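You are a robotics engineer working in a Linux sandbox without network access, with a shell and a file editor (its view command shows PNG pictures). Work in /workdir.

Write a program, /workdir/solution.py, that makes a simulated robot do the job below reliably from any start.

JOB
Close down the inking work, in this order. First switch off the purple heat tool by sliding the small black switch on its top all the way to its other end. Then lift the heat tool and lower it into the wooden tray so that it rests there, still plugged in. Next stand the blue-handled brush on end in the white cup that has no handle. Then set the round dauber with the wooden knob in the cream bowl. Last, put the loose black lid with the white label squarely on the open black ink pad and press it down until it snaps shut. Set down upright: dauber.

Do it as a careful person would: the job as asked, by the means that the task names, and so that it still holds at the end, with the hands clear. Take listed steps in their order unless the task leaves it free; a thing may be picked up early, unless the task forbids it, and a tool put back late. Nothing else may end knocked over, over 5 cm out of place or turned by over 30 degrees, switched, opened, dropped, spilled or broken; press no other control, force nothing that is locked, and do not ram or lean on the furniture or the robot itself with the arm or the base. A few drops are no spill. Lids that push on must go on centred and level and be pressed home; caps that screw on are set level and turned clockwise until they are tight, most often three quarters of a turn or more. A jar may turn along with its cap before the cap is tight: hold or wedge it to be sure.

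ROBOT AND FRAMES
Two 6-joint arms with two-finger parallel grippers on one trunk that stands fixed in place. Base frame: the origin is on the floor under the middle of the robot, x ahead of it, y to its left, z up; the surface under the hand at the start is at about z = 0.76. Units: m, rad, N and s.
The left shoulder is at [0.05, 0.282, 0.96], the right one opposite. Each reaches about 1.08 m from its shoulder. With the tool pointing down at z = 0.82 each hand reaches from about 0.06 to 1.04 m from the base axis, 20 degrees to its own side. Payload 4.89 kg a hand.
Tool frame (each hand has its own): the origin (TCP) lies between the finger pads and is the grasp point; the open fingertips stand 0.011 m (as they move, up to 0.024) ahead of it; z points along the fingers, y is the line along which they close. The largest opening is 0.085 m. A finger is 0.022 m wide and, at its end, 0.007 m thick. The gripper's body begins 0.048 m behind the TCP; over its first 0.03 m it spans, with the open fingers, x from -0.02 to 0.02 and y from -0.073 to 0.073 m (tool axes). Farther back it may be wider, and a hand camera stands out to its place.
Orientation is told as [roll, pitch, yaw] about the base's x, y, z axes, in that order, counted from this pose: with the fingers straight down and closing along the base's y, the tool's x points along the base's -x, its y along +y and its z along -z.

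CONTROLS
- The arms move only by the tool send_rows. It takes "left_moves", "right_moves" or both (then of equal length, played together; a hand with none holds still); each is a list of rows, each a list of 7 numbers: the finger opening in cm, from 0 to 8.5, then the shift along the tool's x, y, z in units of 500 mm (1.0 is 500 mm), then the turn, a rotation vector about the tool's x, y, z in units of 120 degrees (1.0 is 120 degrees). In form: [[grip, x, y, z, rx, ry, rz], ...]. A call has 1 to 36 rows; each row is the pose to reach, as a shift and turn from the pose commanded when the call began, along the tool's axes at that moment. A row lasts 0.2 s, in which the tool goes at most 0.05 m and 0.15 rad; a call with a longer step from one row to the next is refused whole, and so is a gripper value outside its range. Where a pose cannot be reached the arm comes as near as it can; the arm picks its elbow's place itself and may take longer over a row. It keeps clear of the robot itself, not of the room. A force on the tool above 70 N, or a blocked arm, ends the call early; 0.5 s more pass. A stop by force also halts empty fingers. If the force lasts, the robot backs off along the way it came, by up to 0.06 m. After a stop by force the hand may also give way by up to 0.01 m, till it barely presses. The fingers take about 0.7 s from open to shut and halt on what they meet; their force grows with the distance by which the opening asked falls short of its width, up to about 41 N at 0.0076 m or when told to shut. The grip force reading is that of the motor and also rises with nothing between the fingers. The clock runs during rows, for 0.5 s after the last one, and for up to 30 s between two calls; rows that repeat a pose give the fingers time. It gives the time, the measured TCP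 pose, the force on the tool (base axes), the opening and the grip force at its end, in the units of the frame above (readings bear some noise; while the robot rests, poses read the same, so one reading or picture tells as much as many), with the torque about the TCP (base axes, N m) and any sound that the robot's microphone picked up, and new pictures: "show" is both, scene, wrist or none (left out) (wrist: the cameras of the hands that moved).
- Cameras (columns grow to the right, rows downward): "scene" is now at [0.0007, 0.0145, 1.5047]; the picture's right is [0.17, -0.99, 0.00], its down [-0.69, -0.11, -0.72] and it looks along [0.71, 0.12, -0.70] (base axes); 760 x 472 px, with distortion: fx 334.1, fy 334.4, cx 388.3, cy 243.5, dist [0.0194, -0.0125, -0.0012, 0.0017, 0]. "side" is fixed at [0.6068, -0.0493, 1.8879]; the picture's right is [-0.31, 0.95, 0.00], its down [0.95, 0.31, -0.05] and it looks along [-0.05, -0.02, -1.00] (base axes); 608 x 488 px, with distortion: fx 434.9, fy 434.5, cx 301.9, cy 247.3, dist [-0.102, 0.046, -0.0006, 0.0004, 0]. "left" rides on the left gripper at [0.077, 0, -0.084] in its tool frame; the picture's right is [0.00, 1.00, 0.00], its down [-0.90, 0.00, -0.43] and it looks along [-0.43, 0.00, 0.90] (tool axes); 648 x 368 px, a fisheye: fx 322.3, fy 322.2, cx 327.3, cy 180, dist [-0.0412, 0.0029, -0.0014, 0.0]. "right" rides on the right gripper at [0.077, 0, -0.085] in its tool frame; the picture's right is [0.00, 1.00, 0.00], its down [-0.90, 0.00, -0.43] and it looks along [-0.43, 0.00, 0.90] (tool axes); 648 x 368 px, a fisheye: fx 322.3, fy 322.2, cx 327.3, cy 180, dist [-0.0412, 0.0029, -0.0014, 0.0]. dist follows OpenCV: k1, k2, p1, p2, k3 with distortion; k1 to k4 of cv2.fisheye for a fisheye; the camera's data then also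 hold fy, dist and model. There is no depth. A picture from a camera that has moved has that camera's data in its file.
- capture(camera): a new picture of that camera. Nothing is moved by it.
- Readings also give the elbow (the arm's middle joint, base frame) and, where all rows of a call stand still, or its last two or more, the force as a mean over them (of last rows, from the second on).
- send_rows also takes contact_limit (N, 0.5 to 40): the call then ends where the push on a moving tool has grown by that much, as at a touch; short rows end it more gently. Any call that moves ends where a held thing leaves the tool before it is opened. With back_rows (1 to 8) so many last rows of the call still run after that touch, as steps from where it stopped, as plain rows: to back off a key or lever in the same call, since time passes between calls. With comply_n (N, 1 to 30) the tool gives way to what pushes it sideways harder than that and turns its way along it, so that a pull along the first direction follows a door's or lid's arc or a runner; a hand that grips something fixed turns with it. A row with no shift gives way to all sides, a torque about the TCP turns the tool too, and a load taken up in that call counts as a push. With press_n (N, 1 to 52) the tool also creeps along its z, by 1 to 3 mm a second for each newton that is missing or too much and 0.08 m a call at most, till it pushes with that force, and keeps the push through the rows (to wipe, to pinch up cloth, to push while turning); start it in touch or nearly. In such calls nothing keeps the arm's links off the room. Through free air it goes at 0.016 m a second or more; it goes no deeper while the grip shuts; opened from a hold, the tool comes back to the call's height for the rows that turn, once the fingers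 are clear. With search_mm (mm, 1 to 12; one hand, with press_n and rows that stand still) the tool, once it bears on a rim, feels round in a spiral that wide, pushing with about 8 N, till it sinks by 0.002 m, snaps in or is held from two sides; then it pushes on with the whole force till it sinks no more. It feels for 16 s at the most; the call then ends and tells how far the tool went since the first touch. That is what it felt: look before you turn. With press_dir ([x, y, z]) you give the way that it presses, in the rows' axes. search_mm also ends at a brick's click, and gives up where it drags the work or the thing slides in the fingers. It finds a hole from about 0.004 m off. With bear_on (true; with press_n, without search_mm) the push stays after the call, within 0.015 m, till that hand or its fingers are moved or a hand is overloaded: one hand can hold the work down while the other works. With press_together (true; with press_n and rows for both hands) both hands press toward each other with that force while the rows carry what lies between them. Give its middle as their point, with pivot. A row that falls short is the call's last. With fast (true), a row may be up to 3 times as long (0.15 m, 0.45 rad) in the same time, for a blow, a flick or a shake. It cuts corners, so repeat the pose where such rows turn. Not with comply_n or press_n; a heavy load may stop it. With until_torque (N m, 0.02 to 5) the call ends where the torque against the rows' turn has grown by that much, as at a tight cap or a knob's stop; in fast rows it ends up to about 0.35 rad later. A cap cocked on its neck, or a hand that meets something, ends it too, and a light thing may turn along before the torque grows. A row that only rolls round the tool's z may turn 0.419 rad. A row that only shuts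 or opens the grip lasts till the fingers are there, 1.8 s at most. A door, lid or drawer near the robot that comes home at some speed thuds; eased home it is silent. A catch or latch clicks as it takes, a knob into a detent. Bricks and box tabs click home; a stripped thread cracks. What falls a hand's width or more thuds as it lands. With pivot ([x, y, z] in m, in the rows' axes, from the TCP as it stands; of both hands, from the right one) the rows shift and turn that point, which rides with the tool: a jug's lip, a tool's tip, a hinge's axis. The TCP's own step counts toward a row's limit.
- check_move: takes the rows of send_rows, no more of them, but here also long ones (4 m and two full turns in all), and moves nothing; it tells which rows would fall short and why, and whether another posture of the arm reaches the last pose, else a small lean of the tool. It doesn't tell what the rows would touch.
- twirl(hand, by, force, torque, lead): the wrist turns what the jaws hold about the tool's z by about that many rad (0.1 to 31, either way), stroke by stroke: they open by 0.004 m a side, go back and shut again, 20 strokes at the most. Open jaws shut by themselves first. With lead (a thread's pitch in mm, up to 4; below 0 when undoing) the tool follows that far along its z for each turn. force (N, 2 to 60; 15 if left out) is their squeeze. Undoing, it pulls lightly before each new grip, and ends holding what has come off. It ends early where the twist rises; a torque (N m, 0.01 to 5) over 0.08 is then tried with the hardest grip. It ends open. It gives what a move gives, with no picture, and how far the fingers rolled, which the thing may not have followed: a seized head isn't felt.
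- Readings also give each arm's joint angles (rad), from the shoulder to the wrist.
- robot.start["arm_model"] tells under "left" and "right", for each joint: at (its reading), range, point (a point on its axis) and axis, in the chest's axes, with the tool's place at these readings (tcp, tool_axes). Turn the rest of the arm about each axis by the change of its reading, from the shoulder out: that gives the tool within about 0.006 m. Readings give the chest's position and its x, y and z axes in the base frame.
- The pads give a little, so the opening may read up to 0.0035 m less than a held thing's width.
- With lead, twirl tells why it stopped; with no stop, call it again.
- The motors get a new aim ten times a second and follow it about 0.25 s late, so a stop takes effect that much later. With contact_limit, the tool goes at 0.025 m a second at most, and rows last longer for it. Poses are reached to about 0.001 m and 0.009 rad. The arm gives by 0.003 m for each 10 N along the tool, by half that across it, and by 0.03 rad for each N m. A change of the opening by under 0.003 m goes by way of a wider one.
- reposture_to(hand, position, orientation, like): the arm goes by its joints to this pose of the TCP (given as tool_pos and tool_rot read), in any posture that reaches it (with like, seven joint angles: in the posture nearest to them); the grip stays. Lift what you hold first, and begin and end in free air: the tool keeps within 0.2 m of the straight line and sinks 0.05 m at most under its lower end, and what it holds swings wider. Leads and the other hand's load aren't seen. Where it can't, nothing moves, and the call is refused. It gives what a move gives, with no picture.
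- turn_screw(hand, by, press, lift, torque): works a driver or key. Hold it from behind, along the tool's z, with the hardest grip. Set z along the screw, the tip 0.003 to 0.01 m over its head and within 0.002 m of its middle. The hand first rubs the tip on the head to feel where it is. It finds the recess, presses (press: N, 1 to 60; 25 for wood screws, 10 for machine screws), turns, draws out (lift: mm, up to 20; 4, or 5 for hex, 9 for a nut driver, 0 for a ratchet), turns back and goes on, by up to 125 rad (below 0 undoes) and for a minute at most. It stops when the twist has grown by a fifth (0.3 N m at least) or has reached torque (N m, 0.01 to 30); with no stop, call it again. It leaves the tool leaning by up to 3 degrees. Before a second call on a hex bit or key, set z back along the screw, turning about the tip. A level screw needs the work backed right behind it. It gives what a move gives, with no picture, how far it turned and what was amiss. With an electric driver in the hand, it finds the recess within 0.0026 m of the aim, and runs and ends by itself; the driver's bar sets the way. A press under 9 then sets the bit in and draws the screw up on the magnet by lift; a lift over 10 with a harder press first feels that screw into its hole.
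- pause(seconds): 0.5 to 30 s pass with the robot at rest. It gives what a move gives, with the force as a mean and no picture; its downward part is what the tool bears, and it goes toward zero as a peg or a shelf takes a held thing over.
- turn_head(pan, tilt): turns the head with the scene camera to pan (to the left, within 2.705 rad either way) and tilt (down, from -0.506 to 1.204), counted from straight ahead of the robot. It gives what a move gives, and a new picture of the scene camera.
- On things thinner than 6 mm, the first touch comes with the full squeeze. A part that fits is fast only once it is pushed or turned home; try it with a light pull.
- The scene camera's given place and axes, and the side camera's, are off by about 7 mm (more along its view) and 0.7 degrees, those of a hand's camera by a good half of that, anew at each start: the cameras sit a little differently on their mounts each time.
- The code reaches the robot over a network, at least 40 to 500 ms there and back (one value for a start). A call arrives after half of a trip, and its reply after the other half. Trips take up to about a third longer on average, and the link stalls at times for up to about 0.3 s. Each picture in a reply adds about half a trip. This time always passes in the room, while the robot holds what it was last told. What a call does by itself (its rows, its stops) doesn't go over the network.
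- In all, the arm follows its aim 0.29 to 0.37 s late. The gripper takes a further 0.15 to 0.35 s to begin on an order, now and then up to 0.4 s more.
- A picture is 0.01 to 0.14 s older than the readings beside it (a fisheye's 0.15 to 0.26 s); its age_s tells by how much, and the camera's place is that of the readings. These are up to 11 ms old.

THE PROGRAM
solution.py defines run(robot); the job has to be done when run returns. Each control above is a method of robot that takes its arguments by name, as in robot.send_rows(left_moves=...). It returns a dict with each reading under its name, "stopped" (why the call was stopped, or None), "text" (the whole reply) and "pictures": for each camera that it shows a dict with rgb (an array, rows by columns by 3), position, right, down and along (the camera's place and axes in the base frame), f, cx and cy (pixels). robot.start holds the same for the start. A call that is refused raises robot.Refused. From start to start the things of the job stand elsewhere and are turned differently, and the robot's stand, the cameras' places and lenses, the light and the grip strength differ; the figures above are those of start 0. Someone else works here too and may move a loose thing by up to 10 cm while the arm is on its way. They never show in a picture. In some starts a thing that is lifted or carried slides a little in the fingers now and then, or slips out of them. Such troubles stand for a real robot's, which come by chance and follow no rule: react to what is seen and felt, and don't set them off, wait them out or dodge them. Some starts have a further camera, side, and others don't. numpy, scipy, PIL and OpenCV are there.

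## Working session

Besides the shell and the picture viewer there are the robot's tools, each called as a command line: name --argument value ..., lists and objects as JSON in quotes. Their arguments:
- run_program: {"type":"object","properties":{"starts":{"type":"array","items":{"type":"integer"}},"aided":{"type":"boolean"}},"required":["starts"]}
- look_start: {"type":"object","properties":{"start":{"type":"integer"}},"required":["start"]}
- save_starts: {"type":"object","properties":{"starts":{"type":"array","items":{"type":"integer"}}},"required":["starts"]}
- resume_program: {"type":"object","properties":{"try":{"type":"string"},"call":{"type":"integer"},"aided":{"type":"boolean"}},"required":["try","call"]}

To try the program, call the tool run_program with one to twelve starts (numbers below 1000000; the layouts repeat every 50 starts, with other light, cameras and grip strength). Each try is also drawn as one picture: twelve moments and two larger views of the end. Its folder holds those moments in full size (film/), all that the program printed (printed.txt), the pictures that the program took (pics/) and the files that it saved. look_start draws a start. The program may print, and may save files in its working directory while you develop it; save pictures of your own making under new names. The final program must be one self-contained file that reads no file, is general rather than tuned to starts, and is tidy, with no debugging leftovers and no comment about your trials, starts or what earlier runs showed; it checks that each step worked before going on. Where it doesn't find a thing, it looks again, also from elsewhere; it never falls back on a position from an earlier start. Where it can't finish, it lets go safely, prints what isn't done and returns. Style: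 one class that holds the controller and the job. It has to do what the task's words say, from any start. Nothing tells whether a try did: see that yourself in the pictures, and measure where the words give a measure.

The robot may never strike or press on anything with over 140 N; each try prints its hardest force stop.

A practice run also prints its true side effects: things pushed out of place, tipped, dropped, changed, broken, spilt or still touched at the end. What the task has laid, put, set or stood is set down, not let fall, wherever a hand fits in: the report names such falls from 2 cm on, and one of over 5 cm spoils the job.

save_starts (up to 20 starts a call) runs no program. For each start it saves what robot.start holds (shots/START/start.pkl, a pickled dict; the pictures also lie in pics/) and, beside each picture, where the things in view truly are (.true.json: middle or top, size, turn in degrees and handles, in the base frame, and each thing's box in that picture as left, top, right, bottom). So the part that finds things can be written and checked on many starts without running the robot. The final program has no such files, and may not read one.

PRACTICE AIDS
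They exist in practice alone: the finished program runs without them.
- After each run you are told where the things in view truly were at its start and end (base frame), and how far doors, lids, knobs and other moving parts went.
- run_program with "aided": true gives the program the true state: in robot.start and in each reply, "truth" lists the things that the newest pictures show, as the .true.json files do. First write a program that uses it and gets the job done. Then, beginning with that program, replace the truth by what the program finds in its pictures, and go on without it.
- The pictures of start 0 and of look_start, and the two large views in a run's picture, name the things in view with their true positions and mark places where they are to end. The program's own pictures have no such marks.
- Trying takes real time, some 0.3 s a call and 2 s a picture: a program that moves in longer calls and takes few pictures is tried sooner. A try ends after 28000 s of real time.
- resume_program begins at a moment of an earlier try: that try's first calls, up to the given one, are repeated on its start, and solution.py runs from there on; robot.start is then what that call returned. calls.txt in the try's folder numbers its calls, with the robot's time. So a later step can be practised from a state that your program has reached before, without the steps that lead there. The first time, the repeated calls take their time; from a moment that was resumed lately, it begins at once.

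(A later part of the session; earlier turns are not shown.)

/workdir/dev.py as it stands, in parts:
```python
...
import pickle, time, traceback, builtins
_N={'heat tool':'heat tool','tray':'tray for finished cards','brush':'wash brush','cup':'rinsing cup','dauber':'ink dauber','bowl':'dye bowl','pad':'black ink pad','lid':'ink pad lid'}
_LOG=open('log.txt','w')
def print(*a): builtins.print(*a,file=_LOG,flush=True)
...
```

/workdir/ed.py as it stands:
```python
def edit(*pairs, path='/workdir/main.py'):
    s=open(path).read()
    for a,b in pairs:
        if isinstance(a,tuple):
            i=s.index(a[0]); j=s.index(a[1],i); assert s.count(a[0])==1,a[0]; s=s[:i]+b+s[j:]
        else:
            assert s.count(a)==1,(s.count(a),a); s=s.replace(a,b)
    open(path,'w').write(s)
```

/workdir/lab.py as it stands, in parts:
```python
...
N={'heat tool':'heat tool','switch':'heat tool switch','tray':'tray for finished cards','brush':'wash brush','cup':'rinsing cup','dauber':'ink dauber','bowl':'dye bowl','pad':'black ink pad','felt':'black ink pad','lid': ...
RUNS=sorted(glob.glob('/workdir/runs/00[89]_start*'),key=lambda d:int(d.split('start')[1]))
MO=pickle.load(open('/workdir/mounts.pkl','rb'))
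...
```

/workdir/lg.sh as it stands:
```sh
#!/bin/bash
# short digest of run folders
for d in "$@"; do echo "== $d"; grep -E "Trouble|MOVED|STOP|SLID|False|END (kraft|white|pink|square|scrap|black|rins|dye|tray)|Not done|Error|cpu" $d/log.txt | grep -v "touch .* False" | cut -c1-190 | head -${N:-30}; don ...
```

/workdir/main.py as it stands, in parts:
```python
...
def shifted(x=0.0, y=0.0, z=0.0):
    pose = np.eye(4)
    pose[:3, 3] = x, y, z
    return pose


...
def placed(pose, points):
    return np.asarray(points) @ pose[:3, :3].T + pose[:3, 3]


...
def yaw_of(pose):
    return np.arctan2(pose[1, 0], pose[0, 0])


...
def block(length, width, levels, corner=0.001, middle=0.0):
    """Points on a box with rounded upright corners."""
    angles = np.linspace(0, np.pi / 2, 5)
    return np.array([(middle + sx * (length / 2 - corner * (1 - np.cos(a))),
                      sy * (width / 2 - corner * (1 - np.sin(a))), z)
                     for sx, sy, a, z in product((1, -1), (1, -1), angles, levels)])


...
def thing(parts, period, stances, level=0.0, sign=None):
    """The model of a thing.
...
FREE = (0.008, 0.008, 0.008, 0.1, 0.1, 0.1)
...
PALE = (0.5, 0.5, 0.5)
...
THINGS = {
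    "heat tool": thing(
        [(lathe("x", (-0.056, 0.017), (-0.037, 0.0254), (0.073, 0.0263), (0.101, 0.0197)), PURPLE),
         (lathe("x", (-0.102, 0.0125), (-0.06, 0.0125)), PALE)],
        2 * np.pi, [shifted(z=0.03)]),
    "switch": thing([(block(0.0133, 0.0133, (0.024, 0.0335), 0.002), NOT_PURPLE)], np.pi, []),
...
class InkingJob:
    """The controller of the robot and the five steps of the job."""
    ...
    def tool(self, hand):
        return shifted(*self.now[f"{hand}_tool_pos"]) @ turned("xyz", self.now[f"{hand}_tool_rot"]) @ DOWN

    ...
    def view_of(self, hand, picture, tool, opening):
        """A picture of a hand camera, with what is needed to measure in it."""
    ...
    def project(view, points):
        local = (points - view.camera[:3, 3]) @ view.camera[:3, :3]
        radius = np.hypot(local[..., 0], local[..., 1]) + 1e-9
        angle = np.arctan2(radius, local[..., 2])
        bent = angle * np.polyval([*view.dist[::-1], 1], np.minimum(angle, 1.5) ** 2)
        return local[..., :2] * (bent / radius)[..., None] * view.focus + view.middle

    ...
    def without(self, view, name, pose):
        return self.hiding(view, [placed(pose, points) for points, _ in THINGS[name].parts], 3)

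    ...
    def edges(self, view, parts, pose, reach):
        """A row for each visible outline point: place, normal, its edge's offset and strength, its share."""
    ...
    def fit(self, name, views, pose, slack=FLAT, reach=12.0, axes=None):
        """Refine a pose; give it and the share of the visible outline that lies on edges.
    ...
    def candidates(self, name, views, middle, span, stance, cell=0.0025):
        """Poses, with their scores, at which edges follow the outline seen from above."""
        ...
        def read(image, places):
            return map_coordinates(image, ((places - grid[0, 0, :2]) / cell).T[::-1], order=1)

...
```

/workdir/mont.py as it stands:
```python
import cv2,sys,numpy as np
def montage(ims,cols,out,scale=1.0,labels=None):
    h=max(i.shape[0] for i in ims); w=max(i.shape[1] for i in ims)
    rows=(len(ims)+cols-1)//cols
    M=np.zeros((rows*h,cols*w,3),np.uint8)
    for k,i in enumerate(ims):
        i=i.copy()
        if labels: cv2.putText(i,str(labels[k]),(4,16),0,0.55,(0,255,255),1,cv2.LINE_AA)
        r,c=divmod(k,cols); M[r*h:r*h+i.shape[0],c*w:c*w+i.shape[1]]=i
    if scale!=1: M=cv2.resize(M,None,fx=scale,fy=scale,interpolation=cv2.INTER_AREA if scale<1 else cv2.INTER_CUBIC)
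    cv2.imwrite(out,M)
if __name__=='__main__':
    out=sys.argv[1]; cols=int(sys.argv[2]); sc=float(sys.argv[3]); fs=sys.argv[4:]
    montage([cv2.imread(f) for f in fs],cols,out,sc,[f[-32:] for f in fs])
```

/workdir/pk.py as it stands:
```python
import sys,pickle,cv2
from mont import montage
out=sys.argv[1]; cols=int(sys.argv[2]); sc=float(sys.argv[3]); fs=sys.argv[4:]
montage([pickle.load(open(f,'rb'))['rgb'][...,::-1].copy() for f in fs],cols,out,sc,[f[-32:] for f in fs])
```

```bash
cd /workdir && N=22 ./lg.sh runs/011_start*
```

```text
== runs/011_start1
   MOVED kraft backing card [0.685, -0.4, 0.76] -86.0 -> [0.661, -0.401, 0.76] -70.0 0
   25 c90 stow_tool-bring load heat tool 0.61 SLID err [ 0.1  0.3 -1.7] -0.8 tilt 1 true [ 0.6  0.2 -0.3] est [1.  0.  1.5] 0.6
   25 c90 stow_tool-bring track tray False 0.47 err [ 6.2  0.9 -0.5] 0.4 tilt 0
   28 c99 stow_tool-bring track tray False 0.48 err [ 4.9  0.6 -0.5] 0.5 tilt 0
   30 c105 seek-look_at load heat tool 0.6 SLID err [ 0.4  0.3 -2.4] -0.5 tilt 1 true [0.2 0.5 0.2] est [0.2 0.  2.8] 0.9
   31 c108 stow_tool-bring load heat tool 0.65 SLID err [-0.7  0.4 -2.2] -0.1 tilt 1 true [-0.1 -0.2 -0.2] est [1.  0.  2.2] 0.7
   39 c142 safely-stand_brush load brush 0.7 SLID err [ 1.7 -0.3 -4.2] 1.0 tilt 72 true [ 0.4 -0.4  0.1] est [3.1 0.  3.1] -2.0
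   47 c172 set_dauber-bring load dauber 0.81 SLID err [2.  0.4 0.7] 0.0 tilt 0 true [ 0.6 -0.7  0.1] est [-1.  -0.  -1.6] -5.5
   54 c204 locate_pad-look_at find pad False 0.2 
   57 c213 locate_pad-look_at find pad False 0.37 
   60 c222 locate_pad-look_at find pad False 0.2 
Trouble: the pad does not stay in its place.
   63 c231 locate_pad-look_at find pad False 0.38 
   66 c240 locate_pad-look_at find pad False 0.37 
   69 c249 locate_pad-look_at find pad False 0.23 
   71 c255 seek-look_at load lid 0.74 SLID err [ 0.3 -0.1 -0.1] -0.4 tilt 0 true [-0.1 -0.3  0.1] est [-0.6  0.  -0.3] -0.1
Trouble: the pad does not stay in its place.
   72 c258 locate_pad-look_at find pad False 0.31 
   73 c261 seek-look_at load lid 0.76 SLID err [0.1 0.6 0.4] -0.4 tilt 0 true [ 0.1 -1.   0.6] est [ 0.1  0.  -0.3] 0.3
   74 c264 seek-look_at load lid 0.87 SLID err [ 0.6 -0.1 -0.2] 0.2 tilt 0 true [-0.2  0.   1.2] est [-0.8  0.   0.9] -0.4
   75 c267 locate_pad-look_at find pad False 0.22 
   76 c270 seek-look_at load lid 0.79 SLID err [-0.7  0.4  0.1] 0.5 tilt 0 true [-0.2 -0.2  0.7] est [0.3 0.  0.1] -0.5
== runs/011_start10
   STOP stopped in row 10 (right hand): the held thing left the tool; the commanded pose is now the measured one
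Trouble: the heat tool slipped out of the fingers.
   25 c93 is_in_tray-look_at track heat tool False 0.0 err [ 14.7 -61.8   0. ] -10.0 tilt 0
   30 c108 stow_tool-approach track heat tool False 0.19 err [ 12.6 -57.1   0. ] -13.2 tilt 0
   MOVED kraft backing card [0.735, -0.449, 0.76] -86.0 -> [0.638, -0.4, 0.76] -138.0 0
   37 c133 stow_tool-bring load heat tool 0.47 SLID err [0.3 0.8 4.6] 0.1 tilt 0 true [-0.8 -0.6  0.5] est [-0.5  0.  -5.6] -7.1
   38 c137 stow_tool-set_down load heat tool 0.55 SLID err [0.4 0.4 4.2] -0.4 tilt 5 true [-0.8 -0.8  0.6] est [-0.1  0.  -5.8] -10.6
Trouble: the heat tool does not come to rest in the tray.
   39 c145 stow_tool-bring load heat tool 0.56 SLID err [0.8 1.6 3.8] 0.2 tilt 3 true [-1.  -1.1  3.6] est [ 1.1  0.  -1.9] -10.1
   STOP stopped in row 12 (left hand): the held thing left the tool; the commanded pose is now the measured one
Trouble: the brush slipped out of the fingers.
   48 c186 stand_brush-approach track brush False 0.04 err [-36.4  53.2   0. ] -71.3 tilt 9
Trouble: the brush slipped out of the fingers.
   STOP stopped in row 1 (left hand): the held thing left the tool; the commanded pose is now the measured one
Trouble: stopped in row 1 (left hand): the held thing left the tool; the commanded pose is now the measured one.
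   55 c212 stand_brush-approach track brush False 0.03 err [10.1 30.9  0. ] -73.4 tilt 9
   64 c244 safely-stand_brush load brush 0.81 SLID err [ 1.  -1.4 -4.5] 0.4 tilt 73 true [ 0.3 -0.1 -0.3] est [ 4.3 -0.   3.1] -2.4
   71 c272 set_dauber-bring load dauber 0.66 SLID err [ 1.  -0.1  0.9] 0.0 tilt 0 true [-0.7 -0.  -0.7] est [-0.9 -0.  -1.6] -4.9
   72 c276 set_dauber-set_down load dauber 0.75 SLID err [0.6 0.1 0.9] 0.0 tilt 5 true [-1.1 -0.2 -0.7] est [-0.8 -0.  -1.7] -6.5
   79 c307 safely-close_pad load lid 0.8 SLID err [-0.3 -0.2  0. ] -0.4 tilt 0 true [0.4 0.6 3.2] est [ 0.2 -0.   2.7] -0.5
END kraft backing card moved 109 turned 52 [0.638, -0.4, 0.76] 0 
cpu 35 t 668.5 pics 81
== runs/011_start2
   MOVED kraft backing card [0.685, -0.35, 0.76] -86.0 -> [0.692, -0.345, 0.76] -85.0 0
   33 c125 safely-stand_brush load brush 0.89 SLID err [ 2.6  0.3 -3.9] 0.0 tilt 73 true [0.3 0.1 0.3] est [ 3.1 -0.   2.3] -5.0
   41 c156 set_dauber-bring load dauber 0.74 SLID err [0.5 0.  1.9] 0.0 tilt 1 true [ 0.8 -0.3 -0.8] est [-0.3 -0.  -2.7] -6.6
   48 c190 locate_pad-look_at find pad False 0.2 
   50 c196 seek-look_at load lid 0.83 SLID err [-0.8 -1.4  1.1] 0.5 tilt 0 true [0.  0.8 0.6] est [ 1.  0. -1.] 0.5
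   51 c199 locate_pad-look_at find pad False 0.21 
   52 c202 seek-look_at load lid 0.83 SLID err [-1.1  0.9  0.9] 0.2 tilt 0 true [0.2 0.8 0.8] est [ 1.  -0.  -0.6] 0.5
   54 c208 locate_pad-look_at find pad False 0.2 
   56 c214 seek-look_at load lid 0.83 SLID err [-1.1 -2.3 -0.2] -0.2 tilt 0 true [-0.5  1.1  0.4] est [ 1.  -0.   0.1] 2.6
Trouble: the pad does not stay in its place.
   57 c217 locate_pad-look_at load lid 0.9 SLID err [-0.4  2.   1.1] -0.2 tilt 1 true [-0.4  0.4  0.7] est [ 1.  -0.  -0.9] 0.7
   57 c217 locate_pad-look_at find pad False 0.2 
   60 c226 locate_pad-look_at find pad False 0.18 
   63 c235 locate_pad-look_at find pad False 0.23 
Trouble: the pad does not stay in its place.
   66 c244 locate_pad-look_at find pad False 0.21 
   68 c250 seek-look_at load lid 0.87 SLID err [-1.7 -1.4 -0.6] -0.2 tilt 0 true [-0.2  0.  -0.1] est [ 1. -0. -0.] 2.3
   69 c253 locate_pad-look_at load lid 0.85 SLID err [-0.1  1.7  0.9] 0.0 tilt 1 true [-0.4  0.2  0.7] est [ 0.6 -0.  -0.7] 0.6
   69 c253 locate_pad-look_at find pad False 0.19 
   70 c256 seek-look_at load lid 0.73 SLID err [-1.   1.9  1.5] 0.2 tilt 1 true [-0.2  0.2  0.6] est [ 1.2 -0.  -1.4] 1.3
   71 c259 seek-look_at load lid 0.82 SLID err [-1.6 -1.   0.7] 0.3 tilt 0 true [-0.1 -0.1  0.6] est [ 1.1 -0.  -0.6] 0.6
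   72 c262 locate_pad-look_at load lid 0.94 SLID err [-0.9  1.9  0.9] -0.3 tilt 0 true [-0.9  0.8  0.3] est [ 0.6 -0.  -1.1] 0.7
== runs/011_start5
   MOVED white tag [0.64, -0.21, 0.76] -96.0 -> [0.627, -0.225, 0.76] -98.0 0
   MOVED white tag [0.627, -0.225, 0.76] -98.0 -> [0.598, -0.238, 0.76] -113.0 0
   32 c123 stand_brush-look_at load brush 0.89 SLID err [ 0.   0.2 -2.9] 0.2 tilt 25 true [ 0.8 -0.  -0. ] est [-0.9 -0.   3.2] 1.7
   33 c126 safely-stand_brush load brush 0.66 SLID err [  6.1  -0.2 -11.7] 1.1 tilt 74 true [ 0.4  0.3 -0.1] est [ 7.5 -0.  10.1] -4.7
   41 c157 set_dauber-bring load dauber 0.56 SLID err [-0.2  0.1  1.9] 0.0 tilt 0 true [0.5 0.2 0.2] est [-0.3 -0.  -2.6] -6.4
   42 c161 set_dauber-set_down load dauber 0.7 SLID err [ 0.5 -0.4  0.9] 0.0 tilt 6 true [0.3 0.7 0.5] est [-1.1 -0.  -1.3] -7.3
   48 c192 locate_pad-look_at find pad False 0.16 
   50 c198 seek-look_at load lid 0.96 SLID err [-0.6 -1.  -0.3] 0.4 tilt 0 true [-0.1 -0.1  0.1] est [ 0.8  0.  -0.1] 0.1
   51 c201 locate_pad-look_at load lid 0.91 SLID err [0.1 0.  0.2] -0.2 tilt 0 true [ 0.5 -0.4  0.5] est [ 0.3 -0.  -0.2] 0.0
   51 c201 locate_pad-look_at find pad False 0.11 
   53 c207 seek-look_at load lid 0.9 SLID err [-0.8 -0.7  0.4] 0.3 tilt 0 true [-0.2 -0.4  0.9] est [0.7 0.  0. ] -0.3
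   54 c210 locate_pad-look_at load lid 0.92 SLID err [0.  0.2 0. ] -0.3 tilt 0 true [ 0.2 -0.3  0.9] est [ 0.1 -0.   0.4] -0.1
   54 c210 locate_pad-look_at find pad False 0.19 
   55 c213 seek-look_at load lid 0.85 SLID err [-1.   0.8  0.1] 0.1 tilt 0 true [-0.1  0.1  0.1] est [ 0.9 -0.  -0.5] 0.2
Trouble: the pad does not stay in its place.
   57 c219 locate_pad-look_at load lid 0.91 SLID err [-0.7  0.4  0.1] 0.2 tilt 0 true [-0.1  0.3  0.7] est [ 0.2 -0.   0.1] -0.1
   57 c219 locate_pad-look_at find pad False 0.15 
   59 c225 seek-look_at load lid 0.94 SLID err [-0.7 -0.4 -0.4] -0.4 tilt 1 true [-0.  -0.5  0.2] est [ 0.6 -0.   0.1] -0.4
   60 c228 locate_pad-look_at find pad False 0.18 
   63 c237 locate_pad-look_at find pad False 0.16 
Trouble: the pad does not stay in its place.
   66 c246 locate_pad-look_at load lid 0.91 SLID err [-0.6  0.5 -0.2] 0.4 tilt 0 true [-0.4  0.2 -0.1] est [ 0.1 -0.  -0.4] 0.1
== runs/011_start6
   32 c126 stand_brush-look_at load brush 0.96 SLID err [ 0.8  0.6 -4.5] 0.2 tilt 26 true [ 0.5 -0.2 -0.2] est [-0.2 -0.   3. ] -1.8
   34 c132 safely-stand_brush load brush 0.67 SLID err [0.8 0.5 0.2] -0.6 tilt 72 true [ 0.1  0.1 -0.4] est [-3.2 -0.   0.3] 2.2
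   41 c161 set_dauber-bring load dauber 0.78 SLID err [ 1.8 -0.1  1.6] 0.0 tilt 0 true [ 0.9 -0.4  0.5] est [-0.8 -0.  -2.1] -5.6
   48 c196 locate_pad-look_at find pad False 0.19 
   49 c199 seek-look_at load lid 0.78 SLID err [-0.7  1.   0.5] 0.4 tilt 1 true [-0.3 -0.3  3.5] est [0.1 0.  3.4] 1.0
   STOP stopped in row 5 (left hand): the held thing left the tool; the commanded pose is now the measured one
Trouble: the lid slipped out of the fingers.
   50 c203 close_pad-approach track lid False 0.29 err [ 68.8 -43.2 -17.5] 79.6 tilt 3
   57 c228 locate_pad-look_at load lid 0.93 SLID err [-0.4  0.6 -1.5] -0.2 tilt 1 true [-0.5  0.5  0.9] est [ 0.7  0.  -0.4] 0.4
   57 c228 locate_pad-look_at find pad False 0.22 
   59 c234 seek-look_at load lid 0.96 SLID err [-0.7 -0.4 -1.5] -0.4 tilt 0 true [-1.   0.   0.5] est [ 0.3  0.  -0.7] 0.5
   60 c237 locate_pad-look_at load lid 0.91 SLID err [ 0.2  0.6 -1.9] 0.1 tilt 1 true [-0.3 -0.   6. ] est [0.9 0.  5.2] -0.3
   60 c237 locate_pad-look_at find pad False 0.2 
   61 c240 seek-look_at load lid 0.8 SLID err [-0.   0.2 -1.9] -0.5 tilt 1 true [-0.1  0.2  5.9] est [0.8 0.  5. ] -0.6
   STOP stopped in row 20 (left hand): the held thing left the tool; the commanded pose is now the measured one
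Trouble: stopped in row 20 (left hand): the held thing left the tool; the commanded pose is now the measured one.
Trouble: the lid slipped out of the fingers.
   63 c248 close_pad-approach track lid False 0.35 err [-16.9 -25.1 -15.5] 57.3 tilt 11
   65 c254 seek-look_at find lid False 0.49 
   70 c269 close_pad-approach track lid False 0.39 err [  4.3  -1.7 -15.5] -1.4 tilt 11
   72 c275 seek-look_at find lid False 0.46 
   77 c290 close_pad-approach track lid False 0.44 err [  3.2  -1.6 -15.5] 0.3 tilt 11
== runs/011_start8
   25 c93 stow_tool-bring load heat tool 0.56 SLID err [-0.7 -0.3 -0.1] -0.4 tilt 10 true [0.4 0.2 8.1] est [0.6 0.  8.8] -2.9
   STOP stopped in row 3 (left hand): the held thing left the tool; the commanded pose is now the measured one
Trouble: the brush slipped out of the fingers.
   34 c134 stand_brush-approach track brush False 0.04 err [ 26.6 -27.3   0. ] 52.2 tilt 9
   42 c161 safely-stand_brush load brush 0.93 SLID err [ 0.1 -0.4  0.9] -2.2 tilt 73 true [ 0.4 -0.4 -0.3] est [-0.3  0.  -0.3] 0.5
   43 c164 safely-stand_brush load brush 0.91 SLID err [-0.2 -0.7 -2.7] -2.1 tilt 75 true [-0.4 -0.4  1.7] est [4.1 0.  2.9] -3.6
   50 c190 set_dauber-bring load dauber 0.72 SLID err [0.8 0.  2.8] 0.0 tilt 0 true [0.8 0.  1.3] est [-0.2  0.  -2.5] -5.3
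   51 c194 set_dauber-set_down load dauber 0.74 SLID err [ 1.4 -0.1 -0. ] 0.0 tilt 5 true [0.1 0.1 0.8] est [-1.4  0.  -0.3] -5.6
   57 c224 locate_pad-look_at find pad False 0.4 
   58 c227 seek-look_at load lid 0.93 SLID err [-0.7  0.6  0.9] 0.3 tilt 15 true [-0.1  0.5  3.7] est [1.  0.  3.1] -0.3
   60 c233 locate_pad-look_at load lid 0.93 SLID err [0.1 0.7 0.5] 0.5 tilt 1 true [-0.1  0.3  6.1] est [ 1.  -0.   6.1] 0.1
   60 c233 locate_pad-look_at find pad False 0.38 
   61 c236 seek-look_at load lid 0.87 SLID err [0.2 0.2 1.2] 0.2 tilt 14 true [0.2 0.1 6.7] est [ 0.4 -0.   6. ] -0.3
   STOP stopped in row 15 (left hand): the held thing left the tool; the commanded pose is now the measured one
Trouble: the lid slipped out of the fingers.
   62 c240 close_pad-approach track lid False 0.29 err [  2.7 -36.6 -18.5] -21.4 tilt 3
   64 c246 seek-look_at find lid False 0.33 
   73 c277 locate_pad-look_at find pad False 0.41 
   75 c283 seek-look_at load lid 0.91 SLID err [ 1.   1.4 -0.7] -0.7 tilt 13 true [0.9 0.2 0.3] est [-0.  0. -0.] 0.3
   76 c286 locate_pad-look_at load lid 0.94 SLID err [-0.5 -1.1 -0.8] 0.2 tilt 0 true [0.7 0.5 5. ] est [0.3 0.  4.4] -0.5
   76 c286 locate_pad-look_at find pad False 0.41 
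   79 c295 locate_pad-look_at find pad False 0.36 
```

```bash
cd /workdir/runs && python3 ../pk.py ../v/a.png 3 0.8 011_start1/54_*.pkl 011_start2/48_*.pkl 011_start5/48_*.pkl 011_start10/7[6-9]_*.pkl 011_start6/6[35]_*.pkl; ls 011_start10/7*.pkl; tail -22 011_start10/log.txt
```

```text
011_start10/70_set_dauber-pick.pkl
011_start10/71_set_dauber-bring.pkl
011_start10/72_set_dauber-set_down.pkl
011_start10/73_is_in_bowl-look_at.pkl
011_start10/74_close_pad-approach.pkl
011_start10/75_pick-descend.pkl
011_start10/76_pick-descend.pkl
011_start10/77_close_pad-pick.pkl
011_start10/78_locate_pad-look_at.pkl
011_start10/79_safely-close_pad.pkl
   73 c286 is_in_bowl-look_at track bowl True 1.0 err [ 0.7  0.1 -0.5] 0.0 tilt 0
   73 c286 is_in_bowl-look_at best dauber 0.65 err [1.3 0.6 0. ] 0.0 tilt 0
RESULT set_dauber True
STEP close_pad call 286 t 603.7
   74 c289 close_pad-approach track lid True 0.97 err [0.2 0.1 0.5] -0.0 tilt 0
   75 c292 pick-descend track lid True 0.93 err [0.2 0.2 0.5] -0.1 tilt 0
   76 c295 pick-descend track lid True 0.74 err [ 0.2 -0.2  0.5] -0.6 tilt 0
   77 c298 close_pad-pick load lid 0.99  err [ 0.2  0.2 -0.5] -0.6 tilt 0 true [0. 0. 0.] est [0. 0. 0.] 0.0
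   78 c303 locate_pad-look_at load lid 0.91  err [-0.3  0.  -0.5] -0.6 tilt 0 true [0.2 0.5 0. ] est [0. 0. 0.] 0.0
   78 c303 locate_pad-look_at find pad True 0.5 err [ 0.8 -1.3 -0.5] 0.3 tilt 0
   79 c307 safely-close_pad load lid 0.8 SLID err [-0.3 -0.2  0. ] -0.4 tilt 0 true [0.4 0.6 3.2] est [ 0.2 -0.   2.7] -0.5
   touch 1.3 True
   heard: snap
   80 c317 safely-is_shut track lid True 0.78 err [ 0.7  0.  -0.1] -0.4 tilt 0
RESULT close_pad True
END heat tool switch moved 329 turned 0 [0.628, -0.19, 0.826] None -0.0
END heat tool moved 337 turned 57 [0.629, -0.177, 0.794] 1 
END wash brush moved 252 turned 26 [0.482, -0.117, 0.839] 55 
END ink dauber moved 370 turned 0 [0.524, 0.298, 0.802] 0 
END ink pad lid moved 247 turned 17 [0.861, 0.139, 0.777] 0 
END kraft backing card moved 109 turned 52 [0.638, -0.4, 0.76] 0 
cpu 35 t 668.5 pics 81
```

View /workdir/v/a.png

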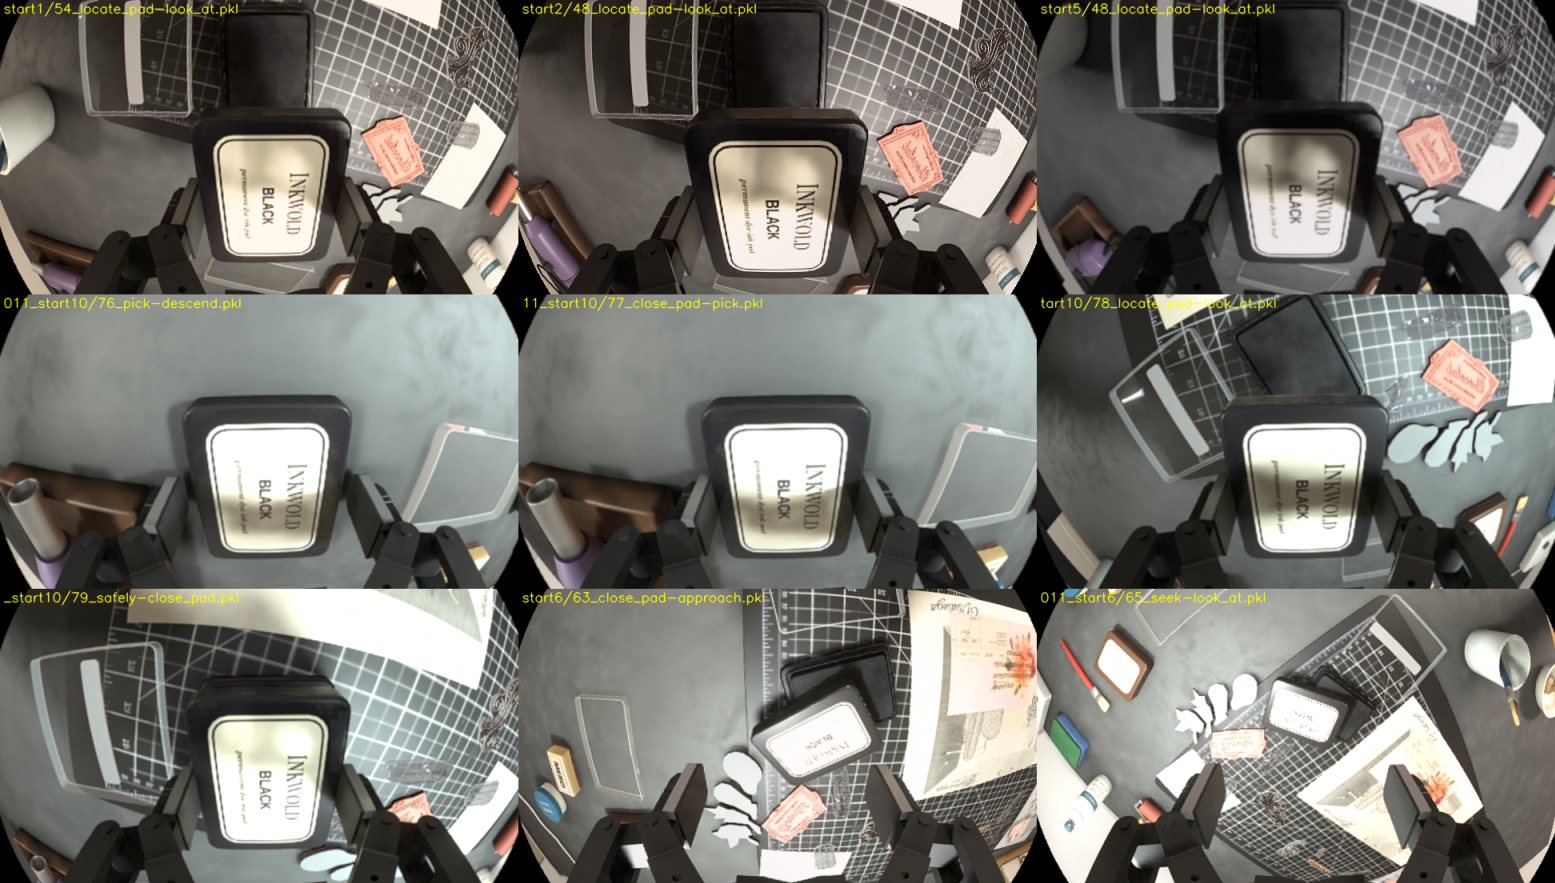

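```bash
cd /workdir && cat > off.py <<'E'
import glob,pickle,time,sys
exec(compile(open('/workdir/main.py').read(),'main','exec'))
from mont import montage
N={'heat tool':'heat tool','tray':'tray for finished cards','brush':'wash brush','cup':'rinsing cup','dauber':'ink dauber','bowl':'dye bowl','pad':'black ink pad','lid':'ink pad lid'}
CZ={'dauber':0.035,'lid':0.0065,'cup':0.04,'bowl':0.0215,'tray':0.0125,'pad':0.0085,'heat tool':-0.002,'brush':0}
J=InkingJob(SimpleNamespace(start={}))
def load(pat,mask=True):
    out=[]
    for f in sorted(glob.glob('/workdir/runs/'+pat+'*.pkl')):
        P=pickle.load(open(f,'rb')); T=np.eye(4); T[:3,3],T[:3,:3]=P['tool']; J.mount[P['hand']]=P['mount']
        v=J.view_of(P['hand'],P,T,P['width']); v.truth=P['truth']; v.rgb=P['rgb']; v.at=P['at']; v.load=P['load']; v.tool=T; v.name=f[14:-4]
        if v.load and mask: v=J.without(v,v.load['name'],T@v.load['pose'])
        out.append(v)
    return out
def err(v,name,p):
    t=v.truth[N[name]]; per=THINGS[name].period; dy=(yaw_of(p)-np.radians(t['yaw'])+per/2)%per-per/2 if per else 0
    return f"{(placed(p,(0,0,CZ[name]))-t['centre'])*1000} yaw {np.degrees(dy):.1f} tilt {np.degrees(np.arccos(min(1,p[2,2]))):.0f}/{t['tilt']}"
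def draw(v,items):
    im=v.rgb[...,::-1].copy(); im[v.clear==0]=im[v.clear==0]//2+np.uint8([60,0,0])
    for name,p in items:
        for r in J.edges(v,THINGS[name].parts,p,2.0):
            u=J.project(v,r[:3]); cv2.circle(im,(int(u[0]*16),int(u[1]*16)),20,(0,255,0) if r[6]>0.5 and abs(r[5])<1.5 else (0,0,255),-1,cv2.LINE_AA,4)
    return im
def show(rows,cols=3,sc=0.8): montage([draw(v,it) for v,it in rows],cols,'/workdir/v/a.png',sc,[v.name[-36:] for v,_ in rows])
np.set_printoptions(precision=1,suppress=True,linewidth=200)
E
timeout 300 python3 - <<'E'
from off import *
rows=[]
for pat,n in [('011_start1/25_','tray'),('011_start5/2?_stow_tool-bring','tray'),('011_start8/25_','tray'),('011_start5/33_','cup'),('011_start5/34_','cup'),('011_start8/42_','cup')]:
    v=load(pat)[0]; rows.append((v,[(n,v.at[n])])); print(v.name,J.fit(n,[v],v.at[n])[1],J.fit(n,[v],v.at[n],reach=5.)[1],err(v,n,v.at[n]))
for pat in ['011_start5/41_','011_start10/37_','011_start5/33_']:
    v=load(pat,False)[0]; rows.append((v,[(v.load['name'],v.tool@v.load['pose'])]))
show(rows)
E
```

```text
011_start1/25_stow_tool-bring 0.4726421318802178 0.5438041564745781 [-0.9  0.1 -0.5] yaw 0.3 tilt 0/0
011_start5/25_stow_tool-bring 0.9893232804757573 0.988924591629593 [-0.4 -0.4  0.5] yaw -0.1 tilt 0/0
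011_start8/25_stow_tool-bring 0.6258700469444538 0.757803577846951 [ 1.3 -1.1  0.5] yaw 0.5 tilt 0/0
011_start5/33_safely-stand_brush 0.05555555555555556 0.05555555555555556 [-0.4  0.2  0. ] yaw 0.0 tilt 0/0
011_start5/34_safely-stand_brush 0.4783201615015666 0.5112740993499756 [-0.4  0.2  0. ] yaw 0.0 tilt 0/0
011_start8/42_safely-stand_brush 0.16666666666666669 0.16666666666666669 [0.7 0.  0. ] yaw 0.0 tilt 0/0
```

View /workdir/v/a.png

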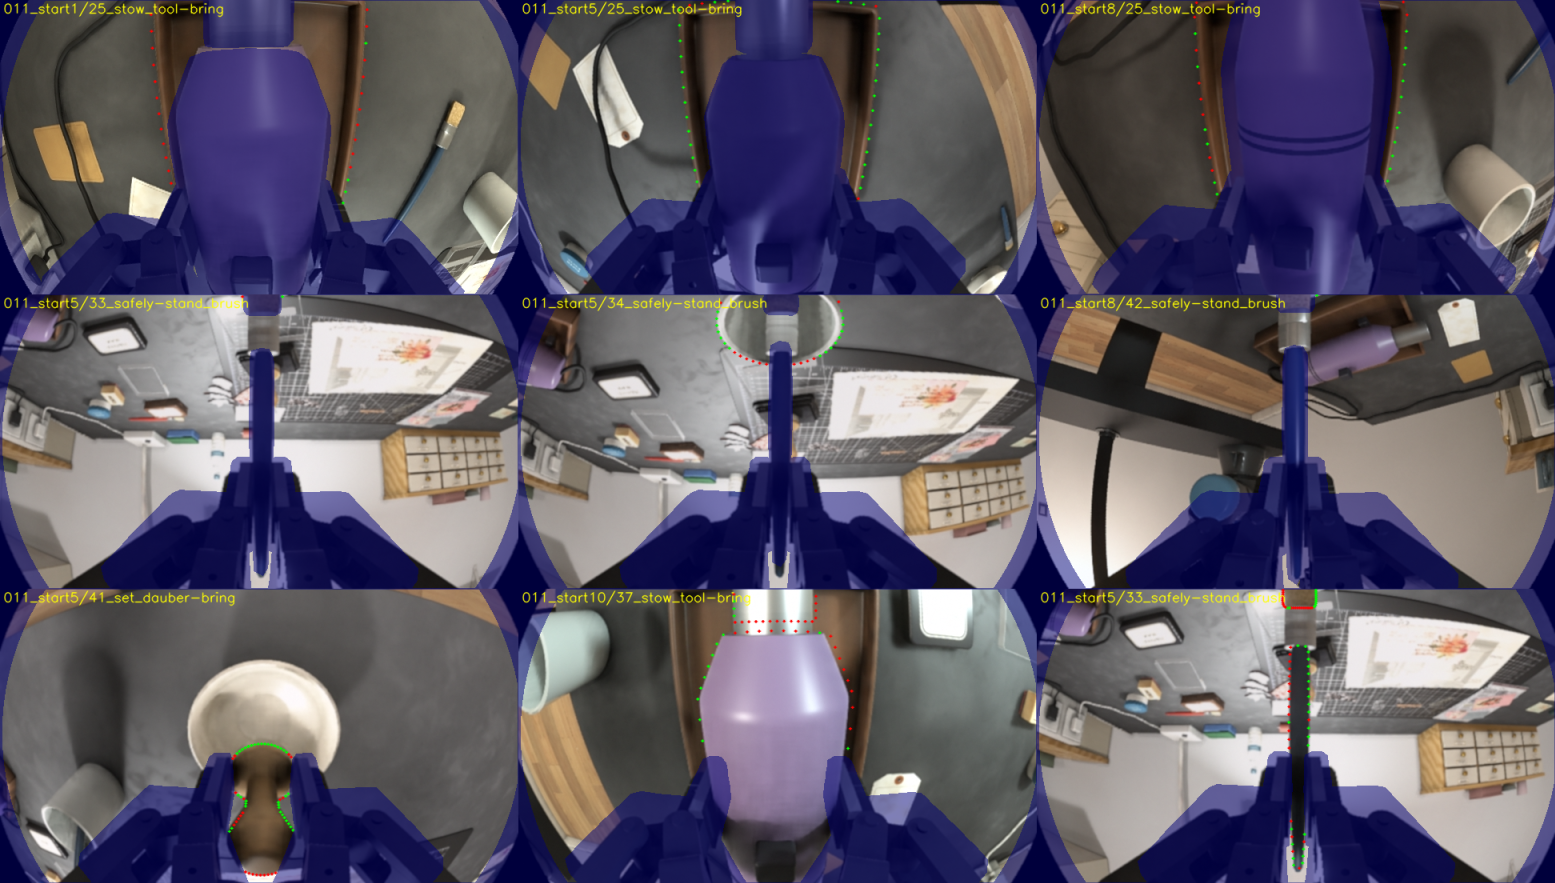

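```bash
cd /workdir && timeout 400 python3 - <<'E'
from off import *
rows=[]
for pat in ['011_start6/6[45]_','011_start8/6[34]_','011_start6/5[12]_']:
    vs=load(pat); v=vs[-1]; print(v.name,v.truth['ink pad lid'])
    best=[]
    for st in [shifted(),shifted(z=0.014)]:
      for start,score in J.candidates('lid',vs,v.at['lid'][:2,3],(0.2,0.2),st):
        p,s=J.fit('lid',vs,start,reach=8.); p2,s2=J.fit('lid',vs,p,FREE); p3,s3=J.fit('lid',vs,p2,FREE)
        print(' ',round(score,2),round(s,2),round(s2,2),round(s3,2),err(v,'lid',p3)); best.append((s3,p3))
    p=max(best,key=lambda e:e[0])[1]
    rows+=[(u,[('lid',p)]) for u in vs]
show(rows)
E
```

```text
011_start6/65_seek-look_at {'name': 'ink pad lid', 'centre': [0.844, 0.172, 0.782], 'size': [0.092, 0.069, 0.013], 'yaw': -57.0, 'tilt': 11, 'foot_top_z': [0.765, 0.799]}
  0.6 0.49 0.52 0.54 [ 156.5 -220.4   -9.8] yaw -29.6 tilt 7/11
  0.47 0.34 0.46 0.48 [-4.6 -4.6  4.3] yaw -0.6 tilt 9/11
  0.31 0.38 0.42 0.42 [-20.3   8.8  -3.9] yaw 87.7 tilt 4/11
  0.59 0.58 0.5 0.52 [ 153.8 -217.7   -6.4] yaw -30.0 tilt 8/11
  0.55 0.41 0.47 0.48 [-4.6 -4.6  4.2] yaw -0.5 tilt 9/11
  0.3 0.45 0.45 0.44 [-102.   -15.7    0.8] yaw 60.1 tilt 6/11
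011_start8/64_seek-look_at {'name': 'ink pad lid', 'centre': [0.837, 0.164, 0.785], 'size': [0.092, 0.069, 0.013], 'yaw': 22.0, 'tilt': 3, 'foot_top_z': [0.775, 0.794]}
  0.37 0.31 0.75 0.75 [ 0.1 -0.3  0.2] yaw 0.3 tilt 4/3
  0.31 0.3 0.34 0.35 [-36.6  62.2 -22.2] yaw -11.8 tilt 9/3
  0.28 0.33 0.38 0.41 [-168.7 -244.4  -12.5] yaw 61.1 tilt 12/3
  0.55 0.56 0.75 0.75 [ 0.1 -0.3  0.2] yaw 0.3 tilt 4/3
  0.27 0.29 0.25 0.29 [-164.2 -214.5    5.6] yaw 61.8 tilt 13/3
  0.26 0.23 0.36 0.38 [-52.   72.2 -21.4] yaw 78.1 tilt 8/3
011_start6/52_seek-look_at {'name': 'ink pad lid', 'centre': [0.76, 0.222, 0.784], 'size': [0.092, 0.069, 0.013], 'yaw': -80.0, 'tilt': 3, 'foot_top_z': [0.775, 0.793]}
  0.64 0.5 0.8 0.8 [-0.3 -0.5 -1.4] yaw 0.2 tilt 3/3
  0.3 0.32 0.34 0.34 [-24.8  83.2  -9.3] yaw -1.3 tilt 2/3
  0.3 0.3 0.36 0.37 [138.1  74.1 -26.4] yaw -89.8 tilt 8/3
  0.62 0.8 0.8 0.8 [-0.3 -0.5 -1.4] yaw 0.2 tilt 3/3
  0.29 0.32 0.36 0.33 [-24.3  82.9  -4.9] yaw -2.2 tilt 4/3
  0.27 0.24 0.3 0.32 [-72.8 -43.4   4.5] yaw 7.5 tilt 8/3
```

View /workdir/v/a.png

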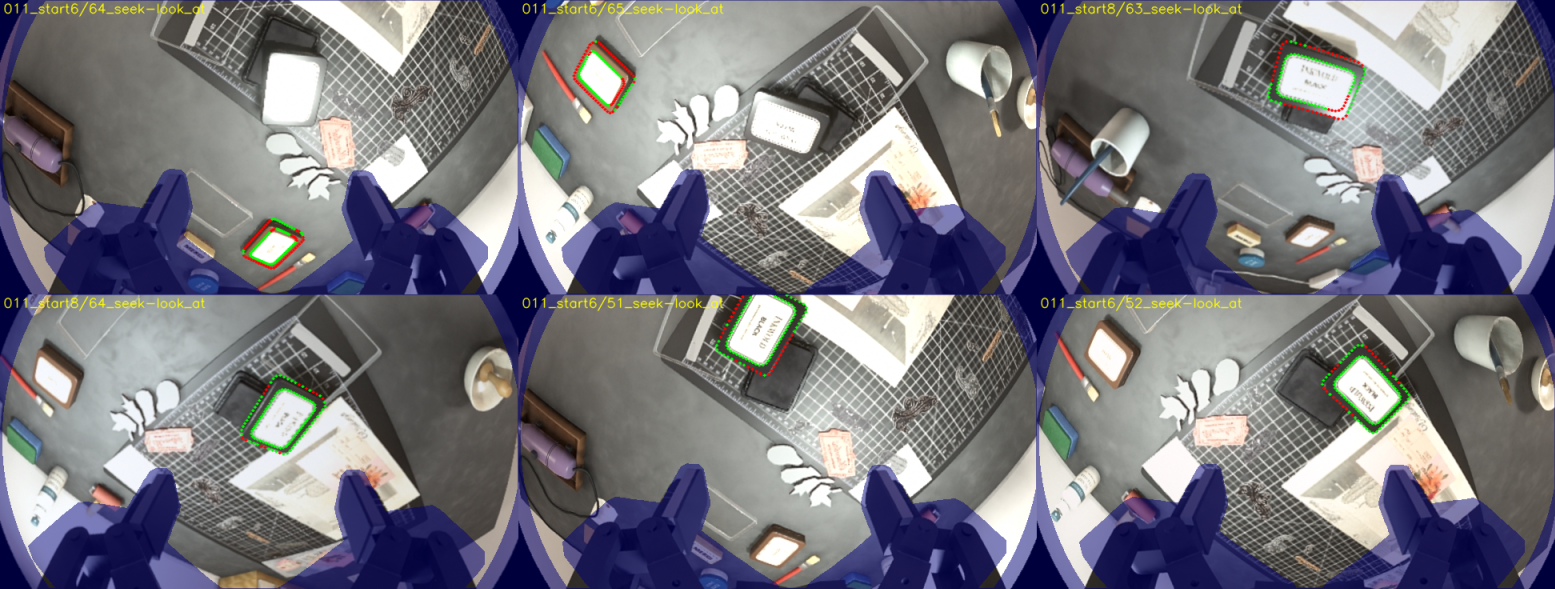

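```bash
cd /workdir && timeout 550 python3 - <<'E'
from off import *
vs=[]
for d in sorted(glob.glob('runs/011_start*')):
    for f in sorted(glob.glob(d+'/*.pkl'))[45:]:
        if any(k in f for k in('close_pad-pick','locate_pad','safely-close')):
            v=load(f[5:-4],False)[0]
            if v.load and v.load['name']=='lid': vs.append(v)
print(len(vs))
def test(L,W,H,tone,outer=False):
    parts=[(block(L,W,(H,),0.0095),tone)]+([THINGS['lid'].parts[1]] if outer else [])
    THINGS['label']=thing(parts,np.pi,[]); E=[]
    for v in vs:
        p,s=J.fit('label',[v],v.tool@v.load['pose'],(0.008,0.003,0.008,0.03,0.1,0.03),12.,v.tool)
        t=v.truth['ink pad lid']; e=v.tool[:3,:3].T@(placed(p,(0,0,0.0065))-t['centre'])*1000
        q=inv(v.tool)@p@inv(inv(v.tool)@v.tool@v.load['pose']); up=v.tool[:3,:3].T@p[:3,2]
        E.append([*e,np.degrees(up[0]),np.degrees(up[1]),s*10])
    E=np.array(E); print(L,W,H,tone,outer,'mean',E.mean(0).round(2).tolist(),'sd',E.std(0).round(2).tolist(),'min s',E[:,5].min().round(1))
test(0.077,0.0513,0.012,PALE,True)
test(0.077,0.0513,0.012,PALE)
test(0.077,0.0513,0.012,(2.5,0,-1.7))
test(0.077,0.0513,0.013,(2.5,0,-1.7))
test(0.0765,0.0513,0.013,(2.5,0,-1.7))
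test(0.077,0.051,0.013,(2.5,0,-1.7))
E
```

```text
63
0.077 0.0513 0.012 (0.5, 0.5, 0.5) True mean [-0.45, 0.11, 1.37, 0.07, 0.07, 8.94] sd [0.43, 0.4, 0.32, 0.32, 0.27, 0.39] min s 7.7
0.077 0.0513 0.012 (0.5, 0.5, 0.5) False mean [-0.77, 0.08, 1.65, 0.55, 0.07, 10.0] sd [0.45, 0.41, 0.39, 0.29, 0.21, 0.0] min s 10.0
0.077 0.0513 0.012 (2.5, 0, -1.7) False mean [-0.6, 0.07, 1.48, 0.5, 0.06, 10.0] sd [0.48, 0.41, 0.4, 0.3, 0.21, 0.01] min s 9.9
0.077 0.0513 0.013 (2.5, 0, -1.7) False mean [-0.6, 0.06, 2.47, 0.49, 0.06, 10.0] sd [0.48, 0.41, 0.4, 0.29, 0.22, 0.01] min s 9.9
0.0765 0.0513 0.013 (2.5, 0, -1.7) False mean [-0.46, 0.07, 2.39, 0.87, 0.06, 10.0] sd [0.48, 0.41, 0.4, 0.31, 0.22, 0.01] min s 9.9
0.077 0.051 0.013 (2.5, 0, -1.7) False mean [-0.26, 0.06, 1.99, 0.17, 0.06, 10.0] sd [0.49, 0.41, 0.42, 0.29, 0.21, 0.02] min s 9.8
```

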